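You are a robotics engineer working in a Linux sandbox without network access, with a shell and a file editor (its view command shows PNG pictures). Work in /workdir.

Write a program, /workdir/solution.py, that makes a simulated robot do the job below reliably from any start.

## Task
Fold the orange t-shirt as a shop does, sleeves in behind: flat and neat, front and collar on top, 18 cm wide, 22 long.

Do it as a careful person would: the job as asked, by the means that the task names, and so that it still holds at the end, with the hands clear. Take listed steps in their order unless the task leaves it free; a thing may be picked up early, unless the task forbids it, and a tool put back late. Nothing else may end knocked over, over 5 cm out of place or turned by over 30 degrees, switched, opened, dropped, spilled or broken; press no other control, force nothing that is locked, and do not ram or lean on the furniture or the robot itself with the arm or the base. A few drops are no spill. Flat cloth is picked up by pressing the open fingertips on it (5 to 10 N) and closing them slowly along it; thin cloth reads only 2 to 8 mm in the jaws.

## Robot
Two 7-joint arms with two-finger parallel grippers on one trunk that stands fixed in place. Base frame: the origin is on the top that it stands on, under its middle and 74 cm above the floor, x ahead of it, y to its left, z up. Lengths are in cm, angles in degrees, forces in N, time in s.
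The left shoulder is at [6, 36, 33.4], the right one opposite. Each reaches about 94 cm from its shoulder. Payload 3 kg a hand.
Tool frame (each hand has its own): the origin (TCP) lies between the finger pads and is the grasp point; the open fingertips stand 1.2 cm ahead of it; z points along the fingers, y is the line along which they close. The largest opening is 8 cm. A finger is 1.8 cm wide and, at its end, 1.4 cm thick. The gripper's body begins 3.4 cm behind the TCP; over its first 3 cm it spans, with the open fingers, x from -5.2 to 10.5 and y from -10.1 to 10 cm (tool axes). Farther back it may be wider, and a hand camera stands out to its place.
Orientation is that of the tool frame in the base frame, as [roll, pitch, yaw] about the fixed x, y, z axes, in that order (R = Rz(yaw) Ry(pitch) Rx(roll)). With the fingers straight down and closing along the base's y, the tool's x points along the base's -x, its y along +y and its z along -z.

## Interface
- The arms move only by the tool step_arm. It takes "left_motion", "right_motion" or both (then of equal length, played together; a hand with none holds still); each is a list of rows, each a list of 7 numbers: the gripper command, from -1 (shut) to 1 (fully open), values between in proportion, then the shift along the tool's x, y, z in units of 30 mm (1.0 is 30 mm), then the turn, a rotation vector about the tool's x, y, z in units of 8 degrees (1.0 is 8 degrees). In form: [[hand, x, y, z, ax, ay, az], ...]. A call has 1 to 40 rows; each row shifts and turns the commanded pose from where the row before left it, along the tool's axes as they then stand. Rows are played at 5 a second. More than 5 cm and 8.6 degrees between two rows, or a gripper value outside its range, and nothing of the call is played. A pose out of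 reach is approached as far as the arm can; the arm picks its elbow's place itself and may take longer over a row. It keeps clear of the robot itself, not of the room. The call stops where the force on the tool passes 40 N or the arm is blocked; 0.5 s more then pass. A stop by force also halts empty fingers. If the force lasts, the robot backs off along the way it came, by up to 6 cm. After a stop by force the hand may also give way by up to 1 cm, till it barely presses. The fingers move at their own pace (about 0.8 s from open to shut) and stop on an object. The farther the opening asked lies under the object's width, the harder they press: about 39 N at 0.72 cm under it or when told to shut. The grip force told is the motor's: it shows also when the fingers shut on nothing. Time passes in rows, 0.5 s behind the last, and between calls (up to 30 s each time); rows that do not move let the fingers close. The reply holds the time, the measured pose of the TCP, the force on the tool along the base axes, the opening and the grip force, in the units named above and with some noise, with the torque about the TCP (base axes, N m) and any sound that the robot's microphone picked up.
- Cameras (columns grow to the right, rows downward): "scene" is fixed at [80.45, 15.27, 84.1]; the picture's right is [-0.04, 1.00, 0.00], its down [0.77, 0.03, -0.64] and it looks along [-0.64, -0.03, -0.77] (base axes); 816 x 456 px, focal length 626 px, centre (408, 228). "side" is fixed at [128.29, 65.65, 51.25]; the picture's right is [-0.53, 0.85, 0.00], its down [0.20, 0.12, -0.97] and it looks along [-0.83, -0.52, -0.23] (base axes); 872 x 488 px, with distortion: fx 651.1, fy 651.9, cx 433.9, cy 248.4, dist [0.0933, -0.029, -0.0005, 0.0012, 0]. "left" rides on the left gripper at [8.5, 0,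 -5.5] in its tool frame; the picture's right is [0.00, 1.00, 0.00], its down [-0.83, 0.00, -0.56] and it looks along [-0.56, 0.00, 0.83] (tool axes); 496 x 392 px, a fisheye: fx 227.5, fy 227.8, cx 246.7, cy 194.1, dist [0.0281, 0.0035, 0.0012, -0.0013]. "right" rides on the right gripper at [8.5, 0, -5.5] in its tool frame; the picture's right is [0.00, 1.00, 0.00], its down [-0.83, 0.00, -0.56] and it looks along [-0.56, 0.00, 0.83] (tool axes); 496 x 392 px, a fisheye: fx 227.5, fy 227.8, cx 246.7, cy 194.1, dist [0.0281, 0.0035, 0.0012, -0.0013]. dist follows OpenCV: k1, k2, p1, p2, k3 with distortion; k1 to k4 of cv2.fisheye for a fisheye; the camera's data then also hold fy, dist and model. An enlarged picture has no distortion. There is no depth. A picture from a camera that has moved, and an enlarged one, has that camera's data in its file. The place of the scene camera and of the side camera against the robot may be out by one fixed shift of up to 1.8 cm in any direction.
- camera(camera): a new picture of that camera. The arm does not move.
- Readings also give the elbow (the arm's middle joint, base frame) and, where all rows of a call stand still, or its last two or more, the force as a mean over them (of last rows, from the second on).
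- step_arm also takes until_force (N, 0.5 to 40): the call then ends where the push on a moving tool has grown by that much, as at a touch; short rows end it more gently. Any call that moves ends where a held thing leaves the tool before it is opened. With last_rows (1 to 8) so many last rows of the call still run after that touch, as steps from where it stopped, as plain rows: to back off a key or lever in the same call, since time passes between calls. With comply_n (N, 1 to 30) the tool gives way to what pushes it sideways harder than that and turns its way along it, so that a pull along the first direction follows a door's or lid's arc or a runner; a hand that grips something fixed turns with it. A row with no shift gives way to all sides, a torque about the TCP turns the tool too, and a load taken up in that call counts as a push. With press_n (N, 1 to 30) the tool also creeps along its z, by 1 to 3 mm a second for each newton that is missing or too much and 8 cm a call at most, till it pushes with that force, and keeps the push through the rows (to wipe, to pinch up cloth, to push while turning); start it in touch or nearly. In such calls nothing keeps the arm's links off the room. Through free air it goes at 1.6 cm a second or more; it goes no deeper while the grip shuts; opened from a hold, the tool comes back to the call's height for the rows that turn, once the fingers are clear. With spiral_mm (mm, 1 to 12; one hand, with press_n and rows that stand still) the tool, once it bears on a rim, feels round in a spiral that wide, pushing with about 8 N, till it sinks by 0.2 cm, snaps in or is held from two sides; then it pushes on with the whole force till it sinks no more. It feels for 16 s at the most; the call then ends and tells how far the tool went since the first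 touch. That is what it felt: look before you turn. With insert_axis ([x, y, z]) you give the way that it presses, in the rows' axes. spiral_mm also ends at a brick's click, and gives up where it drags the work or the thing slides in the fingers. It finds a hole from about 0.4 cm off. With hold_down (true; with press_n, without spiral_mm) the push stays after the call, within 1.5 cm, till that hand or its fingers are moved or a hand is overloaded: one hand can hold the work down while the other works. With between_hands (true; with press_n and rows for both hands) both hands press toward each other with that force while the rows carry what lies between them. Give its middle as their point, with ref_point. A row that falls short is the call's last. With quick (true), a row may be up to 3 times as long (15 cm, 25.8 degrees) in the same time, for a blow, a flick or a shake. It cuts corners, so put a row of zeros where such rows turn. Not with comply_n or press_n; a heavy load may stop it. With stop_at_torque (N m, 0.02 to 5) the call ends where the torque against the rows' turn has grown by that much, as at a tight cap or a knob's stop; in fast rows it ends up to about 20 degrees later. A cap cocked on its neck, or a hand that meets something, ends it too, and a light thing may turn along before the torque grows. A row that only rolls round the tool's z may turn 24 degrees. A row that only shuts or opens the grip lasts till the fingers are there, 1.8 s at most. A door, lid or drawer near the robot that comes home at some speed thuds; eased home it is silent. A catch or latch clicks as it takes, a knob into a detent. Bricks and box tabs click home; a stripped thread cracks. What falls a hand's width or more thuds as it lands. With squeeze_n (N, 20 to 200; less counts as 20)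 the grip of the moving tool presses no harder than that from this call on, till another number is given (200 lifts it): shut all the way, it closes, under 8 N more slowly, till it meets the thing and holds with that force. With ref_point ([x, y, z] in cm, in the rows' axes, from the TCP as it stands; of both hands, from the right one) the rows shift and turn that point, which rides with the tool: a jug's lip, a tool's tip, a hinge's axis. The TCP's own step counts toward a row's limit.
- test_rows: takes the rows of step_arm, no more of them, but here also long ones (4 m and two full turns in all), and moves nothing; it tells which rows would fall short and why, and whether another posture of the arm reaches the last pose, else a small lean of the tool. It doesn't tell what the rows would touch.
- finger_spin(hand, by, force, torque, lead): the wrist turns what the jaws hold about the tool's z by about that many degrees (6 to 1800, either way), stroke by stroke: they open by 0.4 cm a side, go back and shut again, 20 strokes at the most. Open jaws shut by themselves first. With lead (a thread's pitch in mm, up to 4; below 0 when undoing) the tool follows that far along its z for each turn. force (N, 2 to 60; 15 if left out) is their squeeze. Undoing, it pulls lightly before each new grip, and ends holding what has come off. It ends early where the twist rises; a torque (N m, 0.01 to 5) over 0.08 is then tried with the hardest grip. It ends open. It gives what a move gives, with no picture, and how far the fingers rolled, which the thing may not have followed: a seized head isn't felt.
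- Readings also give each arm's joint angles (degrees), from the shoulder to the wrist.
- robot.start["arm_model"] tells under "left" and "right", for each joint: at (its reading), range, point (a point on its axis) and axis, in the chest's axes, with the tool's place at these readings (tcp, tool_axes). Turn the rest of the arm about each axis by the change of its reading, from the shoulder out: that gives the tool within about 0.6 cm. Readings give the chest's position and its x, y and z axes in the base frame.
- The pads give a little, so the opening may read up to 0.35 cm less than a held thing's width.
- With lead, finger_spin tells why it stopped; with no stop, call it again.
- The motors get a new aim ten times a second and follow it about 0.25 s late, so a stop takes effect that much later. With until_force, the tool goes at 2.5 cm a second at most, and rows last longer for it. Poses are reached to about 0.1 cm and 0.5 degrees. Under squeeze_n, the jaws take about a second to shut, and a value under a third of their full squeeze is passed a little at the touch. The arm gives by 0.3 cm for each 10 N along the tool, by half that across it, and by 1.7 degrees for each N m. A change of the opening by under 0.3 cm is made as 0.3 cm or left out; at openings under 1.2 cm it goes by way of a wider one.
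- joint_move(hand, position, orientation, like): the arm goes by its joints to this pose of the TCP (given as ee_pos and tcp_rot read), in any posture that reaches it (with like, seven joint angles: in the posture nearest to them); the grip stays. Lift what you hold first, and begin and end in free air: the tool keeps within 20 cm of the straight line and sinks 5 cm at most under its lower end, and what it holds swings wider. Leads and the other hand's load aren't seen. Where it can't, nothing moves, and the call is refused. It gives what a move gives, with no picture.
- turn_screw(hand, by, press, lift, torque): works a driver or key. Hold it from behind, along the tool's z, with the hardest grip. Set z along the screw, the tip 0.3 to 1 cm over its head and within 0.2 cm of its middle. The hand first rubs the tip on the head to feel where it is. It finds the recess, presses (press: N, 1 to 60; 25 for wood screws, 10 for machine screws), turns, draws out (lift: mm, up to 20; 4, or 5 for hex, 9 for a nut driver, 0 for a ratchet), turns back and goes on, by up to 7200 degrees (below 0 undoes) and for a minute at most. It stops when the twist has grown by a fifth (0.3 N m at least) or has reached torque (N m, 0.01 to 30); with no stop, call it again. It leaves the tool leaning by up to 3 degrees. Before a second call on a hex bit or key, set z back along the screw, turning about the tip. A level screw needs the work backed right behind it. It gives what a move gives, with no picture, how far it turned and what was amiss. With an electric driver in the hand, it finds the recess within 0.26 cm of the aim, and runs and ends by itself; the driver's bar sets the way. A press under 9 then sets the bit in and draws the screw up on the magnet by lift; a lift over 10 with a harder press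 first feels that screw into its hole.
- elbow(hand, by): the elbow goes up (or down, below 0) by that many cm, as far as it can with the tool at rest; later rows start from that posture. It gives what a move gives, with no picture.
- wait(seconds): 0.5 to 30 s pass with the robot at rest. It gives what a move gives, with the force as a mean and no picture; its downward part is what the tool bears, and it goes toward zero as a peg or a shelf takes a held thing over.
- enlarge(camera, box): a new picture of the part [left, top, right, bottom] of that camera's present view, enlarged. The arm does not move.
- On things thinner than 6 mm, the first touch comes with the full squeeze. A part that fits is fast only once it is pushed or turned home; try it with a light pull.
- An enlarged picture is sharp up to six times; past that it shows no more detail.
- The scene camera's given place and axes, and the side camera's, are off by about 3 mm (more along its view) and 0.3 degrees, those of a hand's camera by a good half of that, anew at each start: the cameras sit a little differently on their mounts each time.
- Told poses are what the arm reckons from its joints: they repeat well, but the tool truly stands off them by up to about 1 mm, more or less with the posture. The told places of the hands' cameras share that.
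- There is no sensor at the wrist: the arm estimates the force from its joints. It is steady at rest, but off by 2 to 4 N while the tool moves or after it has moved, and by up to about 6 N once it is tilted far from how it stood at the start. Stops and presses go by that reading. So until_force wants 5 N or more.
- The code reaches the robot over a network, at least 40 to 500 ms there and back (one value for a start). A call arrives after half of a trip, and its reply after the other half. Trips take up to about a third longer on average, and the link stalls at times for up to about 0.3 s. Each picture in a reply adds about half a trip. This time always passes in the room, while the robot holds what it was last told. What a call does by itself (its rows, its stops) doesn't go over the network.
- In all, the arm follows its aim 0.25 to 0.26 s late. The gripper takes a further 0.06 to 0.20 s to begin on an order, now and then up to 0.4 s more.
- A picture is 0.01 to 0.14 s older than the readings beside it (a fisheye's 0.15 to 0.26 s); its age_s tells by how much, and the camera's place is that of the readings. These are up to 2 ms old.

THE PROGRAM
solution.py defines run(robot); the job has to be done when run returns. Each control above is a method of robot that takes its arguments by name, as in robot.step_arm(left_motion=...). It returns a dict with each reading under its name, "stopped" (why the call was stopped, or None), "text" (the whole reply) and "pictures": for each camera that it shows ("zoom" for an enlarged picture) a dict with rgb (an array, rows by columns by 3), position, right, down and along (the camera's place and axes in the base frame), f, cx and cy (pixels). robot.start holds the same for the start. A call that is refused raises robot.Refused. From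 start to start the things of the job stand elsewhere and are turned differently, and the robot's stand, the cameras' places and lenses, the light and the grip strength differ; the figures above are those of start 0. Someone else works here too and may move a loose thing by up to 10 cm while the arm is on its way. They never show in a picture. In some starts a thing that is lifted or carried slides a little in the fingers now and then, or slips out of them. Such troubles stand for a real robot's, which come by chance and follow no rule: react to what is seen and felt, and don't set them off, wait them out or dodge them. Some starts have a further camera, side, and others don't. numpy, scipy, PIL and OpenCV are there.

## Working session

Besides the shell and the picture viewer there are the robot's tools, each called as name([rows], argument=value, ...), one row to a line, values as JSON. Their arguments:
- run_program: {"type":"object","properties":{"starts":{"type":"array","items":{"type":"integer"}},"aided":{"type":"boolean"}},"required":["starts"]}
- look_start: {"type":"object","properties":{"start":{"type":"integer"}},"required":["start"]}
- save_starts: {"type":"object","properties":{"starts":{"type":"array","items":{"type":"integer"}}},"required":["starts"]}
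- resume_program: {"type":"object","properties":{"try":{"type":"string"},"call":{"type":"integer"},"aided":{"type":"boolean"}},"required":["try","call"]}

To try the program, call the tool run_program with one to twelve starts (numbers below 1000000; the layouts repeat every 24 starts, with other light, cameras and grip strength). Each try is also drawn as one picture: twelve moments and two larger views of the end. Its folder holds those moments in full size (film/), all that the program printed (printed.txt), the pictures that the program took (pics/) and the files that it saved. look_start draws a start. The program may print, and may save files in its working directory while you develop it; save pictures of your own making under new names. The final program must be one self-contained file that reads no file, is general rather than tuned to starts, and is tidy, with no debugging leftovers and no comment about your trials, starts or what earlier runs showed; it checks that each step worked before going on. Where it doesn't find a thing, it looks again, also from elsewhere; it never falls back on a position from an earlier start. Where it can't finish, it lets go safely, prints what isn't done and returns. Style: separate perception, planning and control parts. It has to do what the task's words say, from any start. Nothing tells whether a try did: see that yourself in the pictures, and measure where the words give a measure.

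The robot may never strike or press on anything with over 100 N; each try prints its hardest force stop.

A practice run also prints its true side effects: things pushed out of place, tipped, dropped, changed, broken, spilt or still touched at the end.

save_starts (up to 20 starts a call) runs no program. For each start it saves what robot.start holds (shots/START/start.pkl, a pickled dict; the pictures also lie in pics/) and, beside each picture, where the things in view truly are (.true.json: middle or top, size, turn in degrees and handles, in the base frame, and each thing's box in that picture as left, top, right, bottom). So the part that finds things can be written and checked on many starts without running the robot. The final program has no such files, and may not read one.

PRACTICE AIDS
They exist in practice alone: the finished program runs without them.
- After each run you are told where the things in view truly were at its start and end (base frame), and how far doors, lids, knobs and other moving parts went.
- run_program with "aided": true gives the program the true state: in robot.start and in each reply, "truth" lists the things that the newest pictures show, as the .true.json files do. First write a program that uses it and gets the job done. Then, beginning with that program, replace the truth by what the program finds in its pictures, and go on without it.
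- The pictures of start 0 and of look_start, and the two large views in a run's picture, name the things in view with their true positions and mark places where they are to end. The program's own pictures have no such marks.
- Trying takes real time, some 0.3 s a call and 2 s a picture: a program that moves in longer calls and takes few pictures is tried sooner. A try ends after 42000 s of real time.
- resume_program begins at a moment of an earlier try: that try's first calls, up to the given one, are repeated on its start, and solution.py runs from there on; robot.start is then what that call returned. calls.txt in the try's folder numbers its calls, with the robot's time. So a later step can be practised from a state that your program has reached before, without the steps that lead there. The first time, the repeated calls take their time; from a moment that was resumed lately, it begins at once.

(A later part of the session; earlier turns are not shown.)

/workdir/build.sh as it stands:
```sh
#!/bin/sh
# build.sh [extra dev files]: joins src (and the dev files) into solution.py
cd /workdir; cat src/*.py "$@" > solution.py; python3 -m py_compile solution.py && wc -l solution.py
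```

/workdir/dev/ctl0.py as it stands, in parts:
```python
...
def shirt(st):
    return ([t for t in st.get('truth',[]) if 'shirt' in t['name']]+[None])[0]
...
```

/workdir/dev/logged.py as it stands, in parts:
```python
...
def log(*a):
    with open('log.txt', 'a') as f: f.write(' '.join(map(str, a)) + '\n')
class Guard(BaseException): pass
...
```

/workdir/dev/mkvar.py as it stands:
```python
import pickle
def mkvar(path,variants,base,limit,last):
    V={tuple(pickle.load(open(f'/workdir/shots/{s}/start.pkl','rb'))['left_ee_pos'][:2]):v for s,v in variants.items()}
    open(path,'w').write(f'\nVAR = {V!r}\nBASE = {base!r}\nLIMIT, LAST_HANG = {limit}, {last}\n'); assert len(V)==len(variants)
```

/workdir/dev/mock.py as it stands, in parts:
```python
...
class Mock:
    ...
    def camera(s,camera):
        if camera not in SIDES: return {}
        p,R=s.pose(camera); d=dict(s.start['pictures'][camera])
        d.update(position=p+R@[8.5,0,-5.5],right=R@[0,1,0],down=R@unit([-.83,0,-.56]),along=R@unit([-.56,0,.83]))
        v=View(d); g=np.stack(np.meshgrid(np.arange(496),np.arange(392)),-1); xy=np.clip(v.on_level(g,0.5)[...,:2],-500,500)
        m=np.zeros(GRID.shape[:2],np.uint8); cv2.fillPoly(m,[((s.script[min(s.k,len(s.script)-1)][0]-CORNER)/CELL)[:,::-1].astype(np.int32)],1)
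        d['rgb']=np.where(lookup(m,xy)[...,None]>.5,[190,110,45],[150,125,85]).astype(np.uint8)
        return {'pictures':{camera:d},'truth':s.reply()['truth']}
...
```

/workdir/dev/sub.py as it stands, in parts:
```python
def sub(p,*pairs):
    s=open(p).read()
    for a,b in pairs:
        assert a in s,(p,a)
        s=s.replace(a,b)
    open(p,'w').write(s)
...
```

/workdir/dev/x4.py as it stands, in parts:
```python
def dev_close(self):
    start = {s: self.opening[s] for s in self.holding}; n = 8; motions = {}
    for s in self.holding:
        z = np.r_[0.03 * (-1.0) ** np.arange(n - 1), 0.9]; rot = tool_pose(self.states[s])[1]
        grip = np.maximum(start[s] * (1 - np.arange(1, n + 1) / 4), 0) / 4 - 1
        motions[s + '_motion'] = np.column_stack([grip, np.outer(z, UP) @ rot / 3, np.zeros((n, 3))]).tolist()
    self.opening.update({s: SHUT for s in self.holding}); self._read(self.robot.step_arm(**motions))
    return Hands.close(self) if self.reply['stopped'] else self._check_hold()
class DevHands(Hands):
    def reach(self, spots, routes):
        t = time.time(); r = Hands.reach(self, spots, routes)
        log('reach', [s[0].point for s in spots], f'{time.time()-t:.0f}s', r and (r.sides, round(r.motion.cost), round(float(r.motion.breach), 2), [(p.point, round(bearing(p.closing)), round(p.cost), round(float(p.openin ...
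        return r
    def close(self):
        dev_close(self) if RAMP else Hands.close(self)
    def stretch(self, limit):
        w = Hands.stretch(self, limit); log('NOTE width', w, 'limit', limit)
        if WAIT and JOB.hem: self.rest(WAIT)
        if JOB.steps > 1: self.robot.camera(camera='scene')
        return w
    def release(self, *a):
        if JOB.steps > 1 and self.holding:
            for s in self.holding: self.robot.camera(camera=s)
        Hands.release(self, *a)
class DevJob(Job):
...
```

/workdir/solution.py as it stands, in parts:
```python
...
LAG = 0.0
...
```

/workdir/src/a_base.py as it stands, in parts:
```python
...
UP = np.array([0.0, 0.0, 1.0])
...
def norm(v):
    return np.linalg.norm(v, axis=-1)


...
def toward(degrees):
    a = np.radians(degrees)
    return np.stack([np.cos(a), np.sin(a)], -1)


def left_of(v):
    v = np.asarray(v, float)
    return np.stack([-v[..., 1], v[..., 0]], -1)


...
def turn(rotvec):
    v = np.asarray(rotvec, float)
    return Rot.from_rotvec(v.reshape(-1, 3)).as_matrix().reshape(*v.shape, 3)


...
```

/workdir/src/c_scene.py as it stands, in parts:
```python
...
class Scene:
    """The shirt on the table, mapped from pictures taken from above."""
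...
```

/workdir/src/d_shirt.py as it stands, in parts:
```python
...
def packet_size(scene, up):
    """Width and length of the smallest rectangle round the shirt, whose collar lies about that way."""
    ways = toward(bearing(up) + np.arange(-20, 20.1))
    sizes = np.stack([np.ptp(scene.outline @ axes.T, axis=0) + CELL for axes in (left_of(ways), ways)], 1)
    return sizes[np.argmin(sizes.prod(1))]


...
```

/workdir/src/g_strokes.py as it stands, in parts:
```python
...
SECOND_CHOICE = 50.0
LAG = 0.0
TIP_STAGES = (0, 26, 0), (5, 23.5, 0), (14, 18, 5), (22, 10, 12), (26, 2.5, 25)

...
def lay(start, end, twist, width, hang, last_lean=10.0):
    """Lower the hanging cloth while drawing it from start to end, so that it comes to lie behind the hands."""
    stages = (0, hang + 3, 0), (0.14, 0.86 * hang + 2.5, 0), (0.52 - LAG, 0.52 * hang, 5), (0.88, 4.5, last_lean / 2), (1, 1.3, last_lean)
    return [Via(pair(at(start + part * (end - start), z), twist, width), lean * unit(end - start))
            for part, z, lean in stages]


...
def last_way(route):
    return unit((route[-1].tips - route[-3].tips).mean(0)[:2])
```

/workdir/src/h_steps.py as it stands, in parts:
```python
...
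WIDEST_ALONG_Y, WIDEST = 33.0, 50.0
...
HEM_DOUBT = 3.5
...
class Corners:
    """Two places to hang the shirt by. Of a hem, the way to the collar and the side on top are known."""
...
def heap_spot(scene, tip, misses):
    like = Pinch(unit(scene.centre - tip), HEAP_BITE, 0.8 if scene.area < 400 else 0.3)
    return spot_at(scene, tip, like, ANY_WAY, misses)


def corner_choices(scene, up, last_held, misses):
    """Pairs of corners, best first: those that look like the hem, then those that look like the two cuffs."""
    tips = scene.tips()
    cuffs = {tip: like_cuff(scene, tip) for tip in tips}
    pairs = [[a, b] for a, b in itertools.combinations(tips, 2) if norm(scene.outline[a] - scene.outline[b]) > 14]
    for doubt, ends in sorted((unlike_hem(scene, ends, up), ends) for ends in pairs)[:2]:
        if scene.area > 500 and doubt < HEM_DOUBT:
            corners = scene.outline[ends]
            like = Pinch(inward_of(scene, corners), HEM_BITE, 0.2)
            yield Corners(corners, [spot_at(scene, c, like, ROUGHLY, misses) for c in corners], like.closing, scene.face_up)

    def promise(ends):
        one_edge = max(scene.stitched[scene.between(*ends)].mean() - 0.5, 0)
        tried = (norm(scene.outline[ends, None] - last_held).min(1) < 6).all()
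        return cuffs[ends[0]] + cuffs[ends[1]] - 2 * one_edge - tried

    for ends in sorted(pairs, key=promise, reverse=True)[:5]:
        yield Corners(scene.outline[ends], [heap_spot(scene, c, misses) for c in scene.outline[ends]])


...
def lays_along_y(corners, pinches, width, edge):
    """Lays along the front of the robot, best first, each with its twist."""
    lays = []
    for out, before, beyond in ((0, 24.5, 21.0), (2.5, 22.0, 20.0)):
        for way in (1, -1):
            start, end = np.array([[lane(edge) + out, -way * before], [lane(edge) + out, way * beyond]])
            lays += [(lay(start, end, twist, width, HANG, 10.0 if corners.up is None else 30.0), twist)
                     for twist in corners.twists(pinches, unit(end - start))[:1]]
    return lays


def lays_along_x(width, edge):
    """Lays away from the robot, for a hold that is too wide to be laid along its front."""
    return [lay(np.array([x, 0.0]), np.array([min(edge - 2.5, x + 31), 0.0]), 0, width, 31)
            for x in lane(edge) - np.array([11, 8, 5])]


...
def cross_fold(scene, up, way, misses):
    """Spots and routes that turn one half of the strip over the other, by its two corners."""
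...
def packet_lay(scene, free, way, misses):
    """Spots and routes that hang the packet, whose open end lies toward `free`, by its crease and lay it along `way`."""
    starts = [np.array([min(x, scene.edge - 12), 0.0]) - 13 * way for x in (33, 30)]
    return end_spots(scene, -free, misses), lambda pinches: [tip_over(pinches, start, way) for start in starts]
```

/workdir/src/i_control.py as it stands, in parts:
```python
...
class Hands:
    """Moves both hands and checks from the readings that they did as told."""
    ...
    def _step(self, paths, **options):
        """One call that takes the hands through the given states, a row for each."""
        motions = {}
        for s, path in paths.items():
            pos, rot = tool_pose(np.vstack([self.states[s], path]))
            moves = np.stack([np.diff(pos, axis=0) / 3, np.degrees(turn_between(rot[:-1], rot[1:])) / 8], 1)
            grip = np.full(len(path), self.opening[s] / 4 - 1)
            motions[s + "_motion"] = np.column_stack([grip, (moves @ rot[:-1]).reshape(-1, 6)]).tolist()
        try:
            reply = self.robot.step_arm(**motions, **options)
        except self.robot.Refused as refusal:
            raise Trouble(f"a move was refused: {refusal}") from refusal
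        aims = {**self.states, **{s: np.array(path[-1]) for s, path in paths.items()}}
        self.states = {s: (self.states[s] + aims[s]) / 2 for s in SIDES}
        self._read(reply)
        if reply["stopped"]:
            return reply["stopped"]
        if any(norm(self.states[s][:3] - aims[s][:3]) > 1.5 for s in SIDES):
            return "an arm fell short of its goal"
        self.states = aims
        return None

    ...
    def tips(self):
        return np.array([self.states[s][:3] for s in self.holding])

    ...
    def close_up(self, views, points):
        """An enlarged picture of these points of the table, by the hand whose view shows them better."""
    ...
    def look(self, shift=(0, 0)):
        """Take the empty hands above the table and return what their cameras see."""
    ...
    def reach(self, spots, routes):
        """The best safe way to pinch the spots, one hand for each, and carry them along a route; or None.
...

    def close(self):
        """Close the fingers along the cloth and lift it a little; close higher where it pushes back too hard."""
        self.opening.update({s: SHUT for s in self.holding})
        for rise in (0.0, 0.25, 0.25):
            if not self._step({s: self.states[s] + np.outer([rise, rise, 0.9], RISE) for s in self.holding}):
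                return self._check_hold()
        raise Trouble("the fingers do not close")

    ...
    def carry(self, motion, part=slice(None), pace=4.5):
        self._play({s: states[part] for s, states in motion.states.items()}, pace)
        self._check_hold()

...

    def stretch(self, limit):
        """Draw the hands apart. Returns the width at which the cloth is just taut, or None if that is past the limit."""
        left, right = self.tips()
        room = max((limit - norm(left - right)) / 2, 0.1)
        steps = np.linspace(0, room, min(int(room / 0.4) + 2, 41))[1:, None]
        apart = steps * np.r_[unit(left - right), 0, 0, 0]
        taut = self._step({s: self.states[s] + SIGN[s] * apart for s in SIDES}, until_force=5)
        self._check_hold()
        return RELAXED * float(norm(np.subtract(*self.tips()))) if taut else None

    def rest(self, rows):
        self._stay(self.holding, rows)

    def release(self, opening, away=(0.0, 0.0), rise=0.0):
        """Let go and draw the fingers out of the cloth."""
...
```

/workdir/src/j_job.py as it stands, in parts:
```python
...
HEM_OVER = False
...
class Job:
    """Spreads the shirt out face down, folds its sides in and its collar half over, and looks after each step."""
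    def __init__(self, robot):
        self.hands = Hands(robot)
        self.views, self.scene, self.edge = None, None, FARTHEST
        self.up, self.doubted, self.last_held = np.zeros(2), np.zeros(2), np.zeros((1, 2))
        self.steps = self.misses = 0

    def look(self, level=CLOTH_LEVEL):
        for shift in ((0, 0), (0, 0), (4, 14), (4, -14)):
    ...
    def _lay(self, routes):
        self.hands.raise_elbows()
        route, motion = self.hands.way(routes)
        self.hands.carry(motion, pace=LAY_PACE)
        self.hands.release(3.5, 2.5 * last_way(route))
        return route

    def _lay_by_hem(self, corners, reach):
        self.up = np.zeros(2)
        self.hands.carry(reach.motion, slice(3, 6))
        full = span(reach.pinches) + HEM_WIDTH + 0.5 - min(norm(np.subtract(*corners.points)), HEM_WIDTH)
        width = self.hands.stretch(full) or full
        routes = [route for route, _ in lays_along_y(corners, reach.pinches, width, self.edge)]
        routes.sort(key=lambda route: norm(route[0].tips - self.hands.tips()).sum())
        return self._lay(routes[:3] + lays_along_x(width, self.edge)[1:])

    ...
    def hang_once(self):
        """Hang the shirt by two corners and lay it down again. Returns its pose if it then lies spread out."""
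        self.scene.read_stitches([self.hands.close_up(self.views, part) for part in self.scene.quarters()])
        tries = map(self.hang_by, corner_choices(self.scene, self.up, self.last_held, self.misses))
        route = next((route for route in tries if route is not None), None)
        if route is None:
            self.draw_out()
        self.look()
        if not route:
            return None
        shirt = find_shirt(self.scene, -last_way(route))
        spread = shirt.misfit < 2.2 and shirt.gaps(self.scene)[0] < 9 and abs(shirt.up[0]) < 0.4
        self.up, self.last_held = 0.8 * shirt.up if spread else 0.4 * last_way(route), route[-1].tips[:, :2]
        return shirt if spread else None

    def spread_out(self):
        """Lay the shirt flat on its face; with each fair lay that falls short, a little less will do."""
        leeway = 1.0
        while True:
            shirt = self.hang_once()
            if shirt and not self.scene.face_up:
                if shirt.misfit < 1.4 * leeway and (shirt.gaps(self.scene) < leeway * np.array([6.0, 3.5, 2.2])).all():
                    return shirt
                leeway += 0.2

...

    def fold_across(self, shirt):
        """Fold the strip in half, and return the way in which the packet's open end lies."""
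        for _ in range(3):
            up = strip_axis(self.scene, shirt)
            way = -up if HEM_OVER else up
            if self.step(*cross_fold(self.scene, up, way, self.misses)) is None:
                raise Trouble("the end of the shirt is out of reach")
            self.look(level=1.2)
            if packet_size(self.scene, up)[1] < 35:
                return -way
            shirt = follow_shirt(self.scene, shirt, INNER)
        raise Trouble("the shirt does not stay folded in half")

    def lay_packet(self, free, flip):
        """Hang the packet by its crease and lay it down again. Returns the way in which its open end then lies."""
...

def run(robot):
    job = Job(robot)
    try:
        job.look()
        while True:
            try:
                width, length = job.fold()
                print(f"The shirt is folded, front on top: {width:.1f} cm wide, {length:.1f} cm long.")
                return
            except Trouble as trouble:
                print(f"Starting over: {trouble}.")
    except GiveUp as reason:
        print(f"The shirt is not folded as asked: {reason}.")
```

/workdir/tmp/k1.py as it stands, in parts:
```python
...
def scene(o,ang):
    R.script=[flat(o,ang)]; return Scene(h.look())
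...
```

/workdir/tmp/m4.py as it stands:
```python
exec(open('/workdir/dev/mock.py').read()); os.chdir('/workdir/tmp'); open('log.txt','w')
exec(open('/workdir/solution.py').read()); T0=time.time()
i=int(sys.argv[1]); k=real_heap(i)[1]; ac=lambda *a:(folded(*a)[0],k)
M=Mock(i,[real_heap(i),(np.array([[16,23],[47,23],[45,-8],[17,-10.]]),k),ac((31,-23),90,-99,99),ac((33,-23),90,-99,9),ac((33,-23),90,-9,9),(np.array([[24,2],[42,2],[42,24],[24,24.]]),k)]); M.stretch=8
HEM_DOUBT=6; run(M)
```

View /workdir/tmp/s.jpg

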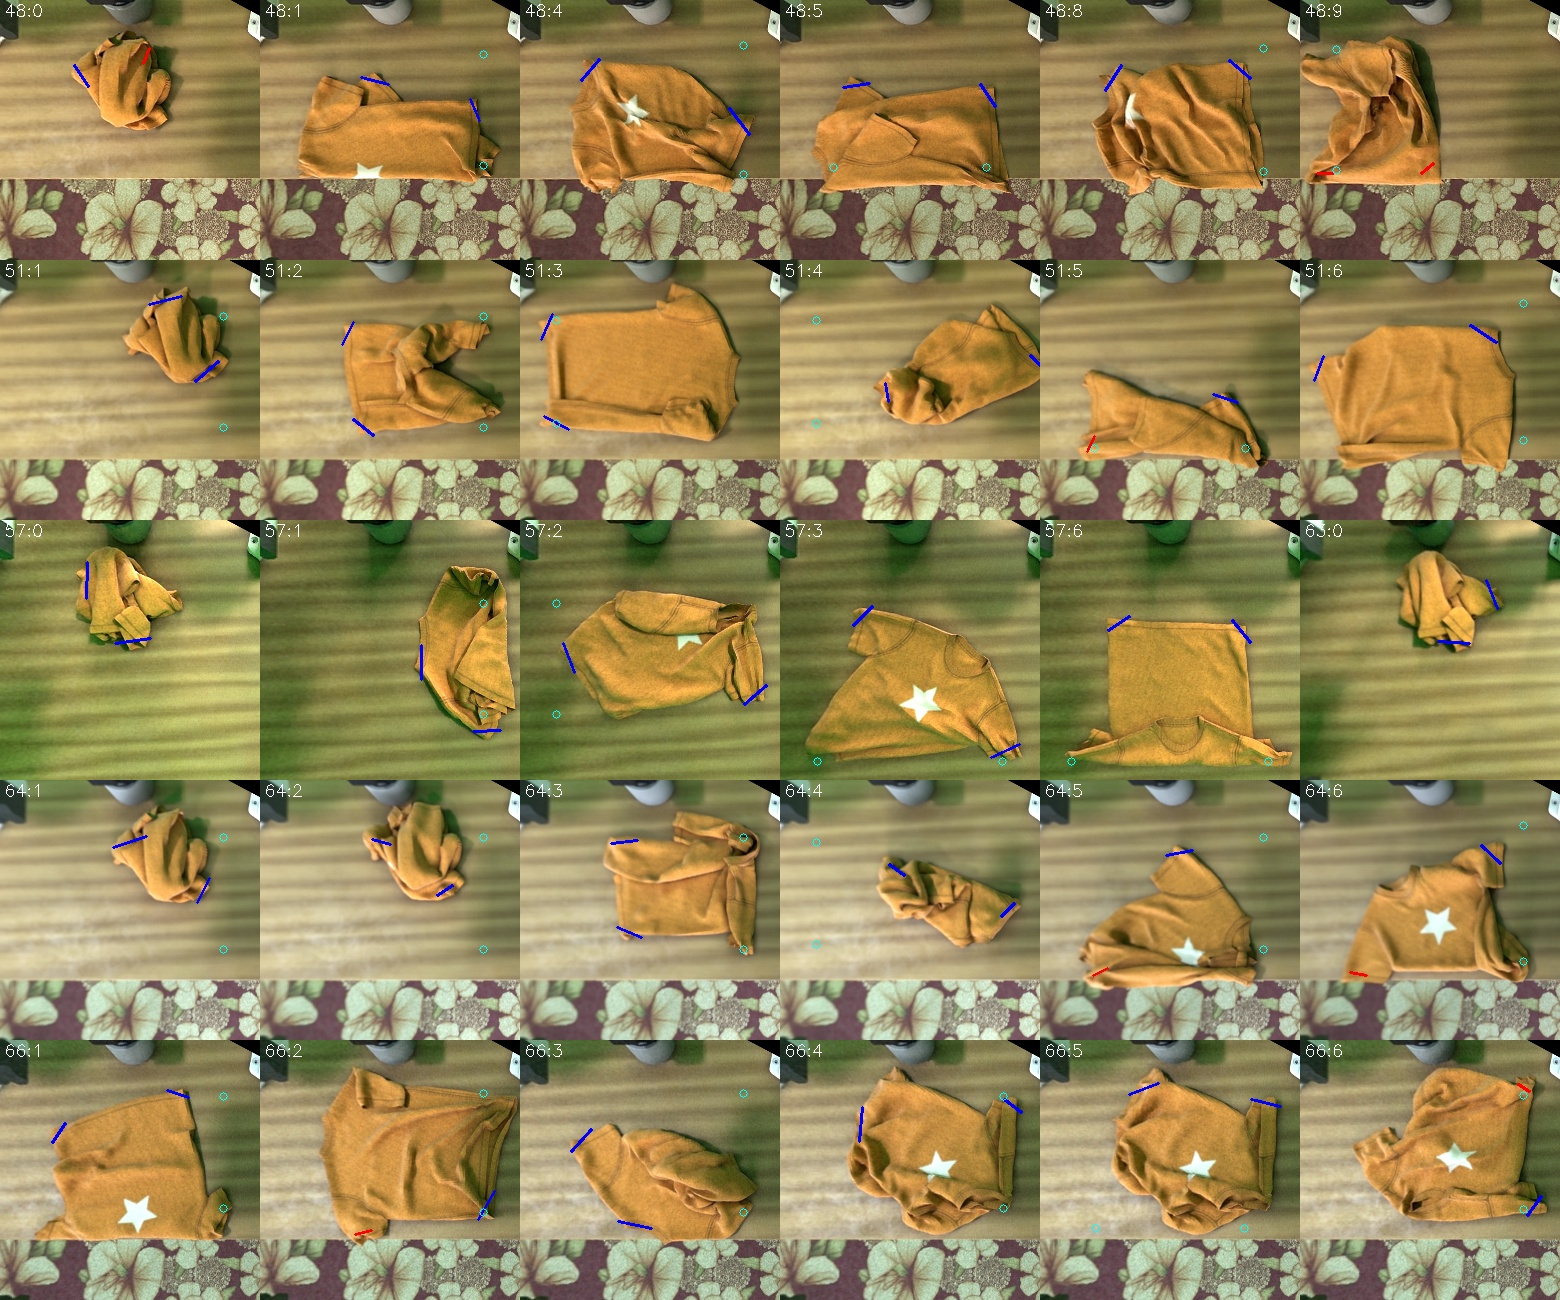

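```bash
cd /workdir
for s in 49 55 61 62 63 70; do grep -B3 -A2 "stop=stopped" runs/013_start$s/log.txt | sed 's/q=.*//; s/p=\[[^,]*,[^,]*,/z/; s/step_arm//; s/_motion//g; s/t=.*stop=stopped in/ /; s/: the force on the tool passed//' | tr -s ' ' | cut -c1-70 | tr '\n' ' ' | sed 's/ -- /\n/g' | grep -v until_force | grep -v "^$" | sed "s/^/$s/; s/{[^}]*}//" | cut -c1-290; done; grep -h "fell short" -B3 runs/013_start70/log.txt | cut -c1-140
```

```text
49 #32  t=75.7 real=20 T=1115 stop=None  l z 1.57] F=[-0.5, 0.7, 2.3] w=5.36   r z 1.46] F=[1.1, 1.0, 3.2] w=6.37   #33 {'left': 3, 'right': 3} row 1 (left hand) its limit at 53 N (the   l z 1.51] F=[-3.8, -1.7, 16.3] w=2.42   r z 1.44] F=[1.9, -0.4, 14.3] w=1.74  
55 #46  t=100.4 real=22 T=1192 stop=None  l z 1.4] F=[-2.1, -1.9, 2.8] w=5.6   r z 1.53] F=[0.8, 1.4, 1.1] w=5.6   #47 {'left': 3, 'right': 3} row 1 (left hand) its limit at 40 N (the   l z 1.42] F=[-2.1, 0.0, 0.8] w=5.15   r z 1.61] F=[0.4, 0.7, 1.2] w=0.23 
55 #56  t=120.3 real=23 T=1612 stop=None  l z 2.6] F=[-2.0, -3.6, 25.8] w=3.44   r z 2.49] F=[-0.3, -0.6, 0.1] w=3.53   #57 {'left': 5, 'right': 5} row 2 (left hand) its limit at 47 N (the   l z 2.6] F=[1.0, 0.0, 8.1] w=3.47   r z 2.59] F=[0.0, -0.1, 0.2] w=3.53 
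55 #70  t=141.8 real=17 T=1722 stop=None  l z 1.36] F=[-3.1, 0.1, 10.9] w=5.8   r z 1.49] F=[0.3, -0.6, 0.0] w=4.16   #71 {'left': 3, 'right': 3} row 1 (left hand) its limit at 45 N (the   l z 1.4] F=[-3.5, -0.5, 8.6] w=0.34   r z 1.51] F=[0.4, -0.1, -0.9] w=0.32  
61 #33  t=82.7 real=19 T=1061 stop=None  l z 1.48] F=[-3.2, -2.9, 6.2] w=4.81   r z 1.41] F=[-0.7, 1.8, 3.9] w=5.29   #34 {'left': 3, 'right': 3} row 1 (left hand) its limit at 45 N (the   l z 1.48] F=[-3.6, -2.4, 5.3] w=0.3   r z 1.42] F=[-0.7, 2.3, 1.2] w=0.19 
61 #57  t=124.5 real=24 T=2069 stop=None  l z 1.72] F=[-2.3, -1.0, 7.0] w=2.81   r z 1.39] F=[-2.6, 1.6, 4.0] w=5.0   #58 {'left': 3, 'right': 3} row 1 (right hand) its limit at 40 N (the  l z 1.81] F=[-1.7, -3.7, 3.3] w=0.27   r z 1.41] F=[-1.2, 1.4, 1.1] w=0.41 
61 #107  t=242.1 real=27 T=3159 stop=None  l z 1.6] F=[-3.5, 0.0, 13.9] w=6.18   r z 1.59] F=[-1.0, 1.7, 6.0] w=7.86   #108 {'left': 3, 'right': 3} row 1 (left hand) its limit at 48 N (the  l z 1.7] F=[-4.3, -1.8, 3.7] w=0.62   r z 1.69] F=[-0.2, 1.7, 0.9] w=0.24  
62 #12  t=43.4 real=29 T=225 stop=None  l z 1.53] F=[-0.6, 0.0, 4.8] w=5.8   r z 1.64] F=[0.7, 0.4, 5.9] w=5.31   #13 {'left': 3, 'right': 3} row 1 (right hand) its limit at 73 N (the  l z 1.53] F=[-1.9, -2.7, 2.0] w=0.46   r z 1.72] F=[0.8, -0.5, 3.0] w=0.38 
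62 #56  t=142.9 real=14 T=1621 stop=None  l z 1.77] F=[-1.4, 0.2, 6.8] w=2.73   r z 1.41] F=[1.3, 0.9, 4.4] w=6.0   #57 {'left': 3, 'right': 3} row 1 (right hand) its limit at 40 N (the  l z 1.85] F=[-0.5, -0.2, 2.1] w=0.23   r z 1.42] F=[0.0, 0.7, 1.8] w=2.03 
62 #94  t=218.3 real=16 T=2691 stop=None  l z 1.42] F=[-0.1, -1.6, 4.1] w=6.09   r z 1.67] F=[-1.0, 0.2, 8.4] w=5.28   #95 {'left': 3, 'right': 3} row 1 (left hand) its limit at 40 N (the   l z 1.43] F=[-0.7, -1.8, 0.2] w=0.26   r z 1.75] F=[-0.8, 1.1, 1.2] w=0.43  
63 #44  t=113.7 real=30 T=1246 stop=None  l z 1.61] F=[-1.0, -0.4, 16.4] w=4.75   r z 1.4] F=[0.7, 0.1, 5.9] w=5.84   #45 {'left': 3, 'right': 3} row 1 (right hand) its limit at 51 N (the  l z 1.68] F=[2.1, 0.1, 5.3] w=0.51   r z 1.55] F=[1.0, -1.4, 2.5] w=0.34 
70 #34  t=75.9 real=16 T=930 stop=None  l z 1.43] F=[-1.6, 2.2, 6.6] w=5.78   r z 1.47] F=[-2.1, -0.6, 4.1] w=5.05   #35 {'left': 3, 'right': 3} row 1 (left hand) its limit at 61 N (the   l z 1.43] F=[-1.5, 3.5, 6.0] w=0.3   r z 1.47] F=[-1.0, 0.1, 0.6] w=0.36 
70 #70  t=136.0 real=27 T=1833 stop=None  l z 1.62] F=[-0.7, -1.4, 15.2] w=5.12   r z 1.49] F=[-2.1, -1.5, -0.1] w=7.0   #71 {'left': 3, 'right': 3} row 1 (left hand) its limit at 54 N (the   l z 1.68] F=[-1.5, -0.7, 1.1] w=0.33   r z 1.48] F=[-2.5, -0.5, -1.0] w=0.4  
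  #93 step_arm {'left_motion': 2, 'right_motion': 2} t=186.6 real=17 T=2595 stop=None
      l p=[33.44, 29.32, 5.76] F=[-0.2, -1.2, -3.0] w=2.97 q=[-86, 31, 70, 169, 4, 20, -183]
      r p=[43.61, 22.74, 3.47] F=[-1.1, -0.6, -1.4] w=2.97 q=[50, 82, 8, 27, 9, 100, -89]
TROUBLE step 5 failed: an arm fell short of its goal
```

```bash
cd /workdir && python3 - <<'EOF'
exec(open('dev/sub.py').read())
sub('src/g_strokes.py',('LAG = 0.0\n',''),('(0.52 - LAG, 0.52 * hang, 5), (0.88, 4.5, last_lean / 2), (1, 1.3, last_lean)','(0.54, 0.52 * hang, 5), (0.92, 5, last_lean / 2), (1, 1.8, last_lean)'))
sub('src/h_steps.py',('((0, 24.5, 21.0), (2.5, 22.0, 20.0))','((0, 24.5, 18.5), (2.5, 22.0, 18.5))'),('min(edge - 2.5, x + 31)','min(edge - 6.5, x + 29)'),
('def corner_choices(scene, up, last_held, misses):','def corner_choices(scene, up, hem_folded, last_held, misses):'),
('if scene.area > 500 and doubt < HEM_DOUBT:','if scene.area > 500 and doubt < HEM_DOUBT and not hem_folded:'),
('''
    def promise(ends):''','''    if norm(up) > 0.6:
        tops = scene.outline[[np.argmax(scene.outline @ (aside + 0.6 * up)) for aside in (left_of(up), -left_of(up))]]
        yield Corners(tops, [heap_spot(scene, top, misses) for top in tops])

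    def promise(ends):'''))
sub('src/i_control.py',('def stretch(self, limit):','def stretch(self, limit, pace):'),('int(room / 0.4)','int(room / pace)'))
sub('src/j_job.py',('self.hands.release(3.5, 2.5 * last_way(route))','self.hands.release(3.5, 2.5 * last_way(route), 0.5)'),
('''        width = self.hands.stretch(full) or full
''','''        width = self.hands.stretch(full, 0.25) or full
        self.hem_folded = width < full - 2.5
'''),('''        self.up = np.zeros(2)
        self.hands.carry(reach.motion, slice(3, 6))
        width = self.hands.stretch(WIDEST) or''','''        self.up, self.hem_folded = np.zeros(2), False
        self.hands.carry(reach.motion, slice(3, 6))
        width = self.hands.stretch(WIDEST, 0.4) or'''),
('        self.steps = self.misses = 0\n','        self.steps = self.misses = 0\n        self.hem_folded = False\n'),
('self.scene, self.up, self.last_held','self.scene, self.up, self.hem_folded, self.last_held'),
('''        self.up, self.last_held = 0.8 * shirt.up if spread else 0.4 * last_way(route), route[-1].tips[:, :2]
        return shirt if spread else None''','''        self.up = 0.8 * shirt.up if spread or self.hem_folded else 0.4 * last_way(route)
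        self.last_held = route[-1].tips[:, :2]
        return shirt if spread and not self.hem_folded else None'''),
('shirt.misfit < 1.4 * leeway','shirt.misfit < 1.1 * leeway'),('[6.0, 3.5, 2.2]','[4.2, 2.4, 1.8]'),('leeway += 0.2','leeway += 0.15'))
s=open('dev/x4.py').read()
s=s[s.index('class DevHands'):].replace('''    def close(self):
        dev_close(self) if RAMP else Hands.close(self)
''','').replace('def stretch(self, limit)','def stretch(self, limit, pace)').replace('Hands.stretch(self, limit)','Hands.stretch(self, limit, pace)').replace('        if WAIT and JOB.hem: self.rest(WAIT)\n','')
s=s.replace('''        if JOB.steps > 1 and self.holding:
            for s in self.holding: self.robot.camera(camera=s)
''','''        if JOB.kind == 'fold' and self.holding: self.robot.camera(camera='scene'); self.robot.camera(camera='right')
''')
a=s.index('    def fold_across'); b=s.index('def run(')
s=s[:a]+'''    def report(self, name, free):
        size = packet_size(self.scene, free); log('NOTE final', name, size, round(100 * self.scene.area / size.prod()), round(self.scene.print.sum() / 16))
        self.hands.close_up(self.views, self.scene.outline); self.free = free; return free
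    def fold_across(self, shirt):
        free = self.report('cross', Job.fold_across(self, shirt))
        for flip, more in ([(True, {}), (False, SECOND)] if HEM_OVER else [(False, {}), (False, SECOND)]):
            globals().update(more); free = self.report(f'lay{int(flip)}', self.lay_packet(free, flip))
        raise Guard()
'''+s[b:]
open('dev/x5.py','w').write('\n'+s)
EOF
cat > tmp/c2.py <<'EOF'
exec(open('/workdir/dev/mock.py').read())
def rect(x,y0,y1,w,ang=0,neck=0):
    P=np.array([[-w/2,y0],[w/2,y0],[w/2,y1-neck*np.sign(y1-y0)],[4.5,y1],[-4.5,y1],[-w/2,y1-neck*np.sign(y1-y0)]])@turn(np.radians(ang)*UP)[:2,:2].T+[x,0]; return P,np.zeros((5,2))
def go(name,poly,f):
    M=Mock(3,[poly]); h=Hands(M); sc=Scene(h.look(),edge=45); t=time.time(); r=h.reach(*f(sc))
    print(name,f'{time.time()-t:.0f}s',r and (round(r.motion.cost),round(float(r.motion.breach),1),[round(p.cost) for p in r.pinches],[r.motion.states[k][[1,-1],3:].round().astype(int).ravel().tolist() for k in r.sides]),flush=True)
Y=np.array([0,1.])
if sys.argv[1]=='a':
    for ang in (0,6,-6):
        up=toward(90+ang)
        go(f'direct {ang}',rect(33,-22,21,17,ang,2),lambda sc:cross_fold(sc,up,up,0))
        go(f'hem {ang}',rect(33,-22,21,16,ang,2),lambda sc:cross_fold(sc,up,-up,0))
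else:
    for y0 in (0,-16):
        for w in (1,-1): go(f'packet {y0} {w}',rect(33,y0,y0+22,18),lambda sc:packet_lay(sc,Y,w*Y,0))
EOF
(python3 tmp/c2.py a > tmp/o1.txt 2>&1 & python3 tmp/c2.py b > tmp/o2.txt 2>&1; wait); cat tmp/o1.txt tmp/o2.txt | cut -c1-200
```

```text
direct 0 26s (87, 0.7, [4, 42], [[-213, 9, -6, -214, -1, -11], [-2, 30, -1, 4, 33, -13]])
hem 0 28s (70, 0.2, [4, 52], [[-205, 24, -11, -208, 38, 11], [95, -4, 40, 64, -6, 16]])
direct 6 26s (53, 0.5, [70, 18], [[-125, -24, -33, -123, -4, -22], [206, 28, 13, 195, 23, -10]])
hem 6 19s (122, 0.9, [4, 0], [[-141, -6, -5, -144, 52, -30], [-43, 25, -23, 3, 1, 47]])
direct -6 19s (86, 0.9, [2, 25], [[30, 24, 14, 26, 7, -30], [-20, 3, -1, -33, 11, 45]])
hem -6 18s (57, 0.8, [15, 4], [[8, -5, -1, 18, 18, -34], [-39, 19, -15, -28, 34, 18]])
packet 0 1 7s (28, 0.3, [0, 0], [[-133, -20, -22, -141, 10, -21], [-45, 21, -21, -53, 32, 5]])
packet 0 -1 5s (15, 0.2, [0, 0], [[-133, -17, -18, -133, -15, -11], [-46, 22, -22, -38, 10, -31]])
packet -16 1 6s (23, 0.1, [0, 0], [[-132, -7, -8, -135, 1, -15], [-45, 26, -26, -47, 29, 11]])
packet -16 -1 5s (14, 0.1, [0, 0], [[-133, -7, -8, -132, -15, -11], [-46, 21, -22, -37, 10, -34]])
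```

save_starts(starts=[74,77,78,80,82,83,84,89,91,92,93,95])

```text
shots/74: start.pkl, pics/000_scene.true.json, pics/000_right.true.json, pics/000_left.true.json, pics/000_side.true.json
shots/77: start.pkl, pics/000_scene.true.json, pics/000_right.true.json, pics/000_left.true.json, pics/000_side.true.json
shots/78: start.pkl, pics/000_scene.true.json, pics/000_right.true.json, pics/000_left.true.json, pics/000_side.true.json
shots/80: start.pkl, pics/000_scene.true.json, pics/000_right.true.json, pics/000_left.true.json, pics/000_side.true.json
shots/82: start.pkl, pics/000_scene.true.json, pics/000_right.true.json, pics/000_left.true.json, pics/000_side.true.json
shots/83: start.pkl, pics/000_scene.true.json, pics/000_right.true.json, pics/000_left.true.json, pics/000_side.true.json
shots/84: start.pkl, pics/000_scene.true.json, pics/000_right.true.json, pics/000_left.true.json, pics/000_side.true.json
shots/89: start.pkl, pics/000_scene.true.json, pics/000_right.true.json, pics/000_left.true.json, pics/000_side.true.json
shots/91: start.pkl, pics/000_scene.true.json, pics/000_right.true.json, pics/000_left.true.json, pics/000_side.true.json
shots/92: start.pkl, pics/000_scene.true.json, pics/000_right.true.json, pics/000_left.true.json, pics/000_side.true.json
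shots/93: start.pkl, pics/000_scene.true.json, pics/000_right.true.json, pics/000_left.true.json, pics/000_side.true.json
shots/95: start.pkl, pics/000_scene.true.json, pics/000_right.true.json, pics/000_left.true.json, pics/000_side.true.json
```

```bash
cd /workdir && python3 - <<'EOF'
exec(open('dev/mkvar.py').read())
S=[74,77,78,80,82,83,84,89,91,92,93,95]
g=[1,1,0,1,1,1,0,0,0,1,0]; rows=[g[-i:]+g[:-i] if i else g for i in range(11)]+[[0]*11]
ARC=((0,26,0),(5,23.5,0),(14,18,5),(22,10,12),(26,2.5,25)); LIMP=((0,26,0),(4,22,0),(12,14,5),(20,6.5,12),(24,2.5,25))
F=[({'HEM_OVER':0},{'HEM_OVER':1}),({'SIDE_ALLOWANCE':0.2},{'SIDE_ALLOWANCE':0.9}),({'SLEEVE_DRIFT':-0.5},{'SLEEVE_DRIFT':1.2}),({'FOLD_BITE':2.8,'END_BITE':2.8},{'FOLD_BITE':2.0,'END_BITE':2.2}),({'FOLD_AWAY':2.0},{'FOLD_AWAY':0.3}),({'TIP_STAGES':ARC,'SECOND':{'TIP_STAGES':LIMP}},{'TIP_STAGES':LIMP,'SECOND':{'TIP_STAGES':ARC}})]
V={s:{k:v for j,f in enumerate(F) for k,v in f[r[j]].items()} for s,r in zip(S,rows)}
mkvar('dev/v14.py',V,{'SIDE_RISE':0.7,'CROSS_RISE':0.6,'LAY_PACE':2.6},6600,4200)
for s,r in zip(S,rows): print(s,r[:6],end='; ')
EOF
./build.sh dev/logged.py dev/v14.py dev/x5.py; timeout 500 python3 tmp/m4.py 77; grep -v "^  #\|^      \|TRUTH\|^reach\|^LOOK\|^VAR" tmp/log.txt | cut -c1-110 | tail -12
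```

```text
74 [1, 1, 0, 1, 1, 1]; 77 [0, 1, 1, 0, 1, 1]; 78 [1, 0, 1, 1, 0, 1]; 80 [0, 1, 0, 1, 1, 0]; 82 [0, 0, 1, 0, 1, 1]; 83 [0, 0, 0, 1, 0, 1]; 84 [1, 0, 0, 0, 1, 0]; 89 [1, 1, 0, 0, 0, 1]; 91 [1, 1, 1, 0, 0, 0]; 92 [0, 1, 1, 1, 0, 0]; 93 [1, 0, 1, 1, 1, 0]; 95 [0, 0, 0, 0, 0, 0]; 1528 solution.py
NOTE laid Shirt(hem=array([ 31., -23.]), up=array([-0.,  1.]), folded=frozenset(), misfit=np.float64(0.1512071
STEP fold 3
NOTE side 1 Shirt(hem=array([ 33. , -23.1]), up=array([0., 1.]), folded=frozenset({1}), misfit=np.float64(0.20
STEP fold 4
NOTE side -1 Shirt(hem=array([ 33. , -23.4]), up=array([0., 1.]), folded=frozenset({1, -1}), misfit=np.float64
STEP fold 5
NOTE final cross [18.1 21.3] 98 0
STEP fold 6
NOTE final lay0 [18.1 21.2] 98 0
STEP fold 7
NOTE final lay0 [18.1 21.2] 98 0
GUARD
```

```bash
cd /workdir && mkdir -p bak/014 && cp src/* bak/014/
```

```text
(no output)
```

run_program(starts=[74,77,78,80,82,83,84,89,91,92,93,95], aided=true)

```text
start 74: the program ran to its end; ended at 335 s after 156 calls; force stops 3, the hardest at 49 N; side effects: none; picture: runs/015_start74/film.png
truly, at the start (base frame, cm): orange t-shirt middle [21.1, -0.8, 2.8], its own corners (two of the hem, then the upper outer ends) [[18.9, -6.9, 0.2], [27.8, -4.7, 0.2], [30.7, -1.9, 0.1], [12.6, -4.6, 0.1]], the middle of its top edge [23.9, 9.0, 0.2], 21% lying open; small screen middle [33.5, -61.0, 11.3], turned -90.0 degrees
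truly, at the end (base frame, cm): orange t-shirt middle [30.1, -0.2, 1.2], its own corners (two of the hem, then the upper outer ends) [[23.5, 16.9, 0.6], [38.1, 19.8, 3.6], [33.1, -10.5, 2.1], [25.8, -8.2, 2.2]], the middle of its top edge [30.2, -19.0, 0.2], 44% lying open

start 77: the program ran to its end; ended at 411 s after 180 calls; force stops 3, the hardest at 41 N; side effects: none; picture: runs/015_start77/film.png
truly, at the start (base frame, cm): orange t-shirt middle [19.9, 5.1, 2.8], its own corners (two of the hem, then the upper outer ends) [[23.4, 10.7, 0.2], [14.2, 10.4, 0.2], [10.7, 8.3, 0.1], [29.0, 7.0, 0.1]], the middle of its top edge [15.1, -3.8, 0.2], 20% lying open
truly, at the end (base frame, cm): orange t-shirt middle [32.1, 1.4, 1.0], its own corners (two of the hem, then the upper outer ends) [[41.2, -23.2, 3.2], [18.5, -12.9, 0.2], [22.6, 19.5, 0.4], [29.2, 0.3, 0.1]], the middle of its top edge [36.8, 20.9, 0.2], 54% lying open

start 78: the program ran to its end; ended at 317 s after 133 calls; force stops 1, the hardest at 43 N; side effects: none; picture: runs/015_start78/film.png
truly, at the start (base frame, cm): orange t-shirt middle [18.4, 8.0, 2.8], its own corners (two of the hem, then the upper outer ends) [[19.3, 14.5, 0.2], [11.0, 10.5, 0.2], [8.8, 7.1, 0.1], [25.9, 13.5, 0.1]], the middle of its top edge [17.7, -2.1, 0.2], 20% lying open
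truly, at the end (base frame, cm): orange t-shirt middle [22.5, -9.9, 1.0], its own corners (two of the hem, then the upper outer ends) [[36.2, 8.4, 0.9], [21.5, 9.3, 1.6], [10.6, -11.9, 0.6], [40.2, -20.4, 2.6]], the middle of its top edge [17.0, -21.9, 0.2], 66% lying open

start 80: the program ran to its end; ended at 392 s after 169 calls; force stops 2, the hardest at 53 N; side effects: none; picture: runs/015_start80/film.png
truly, at the start (base frame, cm): orange t-shirt middle [20.1, 8.9, 2.8], its own corners (two of the hem, then the upper outer ends) [[24.0, 14.2, 0.2], [14.8, 14.5, 0.2], [11.2, 12.6, 0.1], [29.4, 10.2, 0.1]], the middle of its top edge [14.8, 0.2, 0.2], 20% lying open
truly, at the end (base frame, cm): orange t-shirt middle [25.0, -0.9, 0.7], its own corners (two of the hem, then the upper outer ends) [[40.8, -20.8, 2.4], [11.9, -20.4, 1.0], [9.7, 9.2, 1.9], [43.7, 10.8, 0.9]], the middle of its top edge [22.3, 18.1, 0.2], 83% lying open

start 82: the program ran to its end; ended at 313 s after 157 calls; force stops 3, the hardest at 72 N; side effects: none; picture: runs/015_start82/film.png
truly, at the start (base frame, cm): orange t-shirt middle [24.6, 1.8, 2.8], its own corners (two of the hem, then the upper outer ends) [[26.3, 8.1, 0.2], [17.6, 5.1, 0.2], [14.9, 2.1, 0.1], [32.8, 6.3, 0.1]], the middle of its top edge [22.7, -8.2, 0.2], 21% lying open
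truly, at the end (base frame, cm): orange t-shirt middle [27.8, 2.7, 0.6], its own corners (two of the hem, then the upper outer ends) [[10.7, 19.6, 0.2], [39.3, 17.8, 0.2], [40.3, -3.6, 0.1], [9.7, -8.6, 0.1]], the middle of its top edge [30.9, -16.0, 0.2], 79% lying open

start 83: the program ran to its end; ended at 419 s after 187 calls; force stops 4, the hardest at 58 N; side effects: none; picture: runs/015_start83/film.png
truly, at the start (base frame, cm): orange t-shirt middle [25.6, 4.4, 2.8], its own corners (two of the hem, then the upper outer ends) [[24.8, -2.1, 0.2], [32.9, 2.1, 0.2], [35.1, 5.5, 0.1], [18.1, -1.3, 0.1]], the middle of its top edge [26.0, 14.5, 0.2], 21% lying open
truly, at the end (base frame, cm): orange t-shirt middle [32.3, -2.4, 0.6], its own corners (two of the hem, then the upper outer ends) [[45.7, 19.1, 0.2], [17.6, 18.9, 0.2], [16.9, -11.6, 0.1], [47.3, -11.2, 0.1]], the middle of its top edge [32.2, -21.2, 0.2], 85% lying open

start 84: the program ran to its end; ended at 329 s after 153 calls; force stops 3, the hardest at 54 N; side effects: none; picture: runs/015_start84/film.png
truly, at the start (base frame, cm): orange t-shirt middle [26.7, 6.4, 2.8], its own corners (two of the hem, then the upper outer ends) [[29.7, 12.2, 0.2], [20.6, 11.1, 0.2], [17.3, 8.7, 0.1], [35.6, 9.1, 0.1]], the middle of its top edge [22.7, -3.0, 0.2], 20% lying open
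truly, at the end (base frame, cm): orange t-shirt middle [26.2, -2.7, 0.6], its own corners (two of the hem, then the upper outer ends) [[11.5, 19.1, 0.2], [38.5, 18.9, 0.2], [40.9, -11.4, 0.1], [11.1, -12.1, 0.1]], the middle of its top edge [27.4, -22.1, 0.2], 90% lying open

start 89: the program ran to its end; ended at 372 s after 185 calls; force stops 3, the hardest at 74 N; side effects: none; picture: runs/015_start89/film.png
truly, at the start (base frame, cm): orange t-shirt middle [22.5, 0.2, 2.8], its own corners (two of the hem, then the upper outer ends) [[20.4, -6.0, 0.2], [29.3, -3.5, 0.2], [32.1, -0.5, 0.1], [14.1, -3.9, 0.1]], the middle of its top edge [24.8, 10.1, 0.2], 21% lying open; small screen middle [33.5, -61.0, 11.3], turned -90.0 degrees
truly, at the end (base frame, cm): orange t-shirt middle [34.7, 6.9, 0.7], its own corners (two of the hem, then the upper outer ends) [[16.2, -11.2, 1.5], [47.6, -16.2, 0.2], [47.7, 9.7, 0.9], [15.9, 21.1, 1.0]], the middle of its top edge [41.6, 21.7, 0.2], 75% lying open

start 91: the program ran to its end; ended at 296 s after 132 calls; force stops 2, the hardest at 65 N; side effects: none; picture: runs/015_start91/film.png
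truly, at the start (base frame, cm): orange t-shirt middle [26.2, 4.5, 2.8], its own corners (two of the hem, then the upper outer ends) [[30.3, 9.6, 0.2], [21.2, 10.4, 0.2], [17.5, 8.7, 0.1], [35.5, 5.3, 0.1]], the middle of its top edge [20.3, -3.8, 0.2], 21% lying open
truly, at the end (base frame, cm): orange t-shirt middle [34.0, -1.9, 1.0], its own corners (two of the hem, then the upper outer ends) [[41.9, 21.3, 1.4], [24.8, 13.3, 0.2], [24.8, -18.4, 0.2], [23.3, -1.5, 0.8]], the middle of its top edge [39.3, -19.8, 0.2], 50% lying open

start 92: the program ran to its end; ended at 289 s after 124 calls; force stops 1, the hardest at 40 N; side effects: child tee is still touched; picture: runs/015_start92/film.png
truly, at the start (base frame, cm): orange t-shirt middle [19.3, -2.8, 2.8], its own corners (two of the hem, then the upper outer ends) [[23.5, 2.3, 0.2], [14.3, 3.2, 0.2], [10.6, 1.5, 0.1], [28.6, -2.1, 0.1]], the middle of its top edge [13.4, -11.1, 0.2], 20% lying open
truly, at the end (base frame, cm): orange t-shirt middle [24.7, 7.8, 1.0], its own corners (two of the hem, then the upper outer ends) [[14.7, 19.8, 3.4], [4.3, -1.9, 2.2], [28.4, -9.7, 0.8], [40.2, 22.7, 2.2]], the middle of its top edge [40.4, 4.0, 0.2], 71% lying open

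start 93: the program ran to its end; ended at 358 s after 163 calls; force stops 2, the hardest at 72 N; side effects: none; picture: runs/015_start93/film.png
truly, at the start (base frame, cm): orange t-shirt middle [17.5, 6.7, 2.8], its own corners (two of the hem, then the upper outer ends) [[16.6, 13.2, 0.2], [9.7, 7.0, 0.2], [8.5, 3.1, 0.1], [23.2, 14.0, 0.1]], the middle of its top edge [19.7, -3.3, 0.2], 20% lying open
truly, at the end (base frame, cm): orange t-shirt middle [27.3, 5.7, 0.9], its own corners (two of the hem, then the upper outer ends) [[6.9, 0.9, 0.2], [10.5, 21.7, 1.8], [37.9, 21.8, 0.1], [33.1, -18.0, 1.1]], the middle of its top edge [37.0, 6.0, 0.2], 70% lying open

start 95: the program ran to its end; ended at 291 s after 141 calls; force stops 2, the hardest at 52 N; side effects: none; picture: runs/015_start95/film.png
truly, at the start (base frame, cm): orange t-shirt middle [19.7, 1.4, 2.8], its own corners (two of the hem, then the upper outer ends) [[20.6, 7.9, 0.2], [12.3, 3.9, 0.2], [10.1, 0.5, 0.1], [27.2, 6.9, 0.1]], the middle of its top edge [19.0, -8.7, 0.2], 20% lying open
truly, at the end (base frame, cm): orange t-shirt middle [33.9, 2.0, 0.9], its own corners (two of the hem, then the upper outer ends) [[16.5, -17.6, 0.2], [16.1, 13.5, 0.2], [45.2, 16.3, 1.5], [38.9, -17.1, 0.1]], the middle of its top edge [34.7, 8.1, 2.7], 63% lying open
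```

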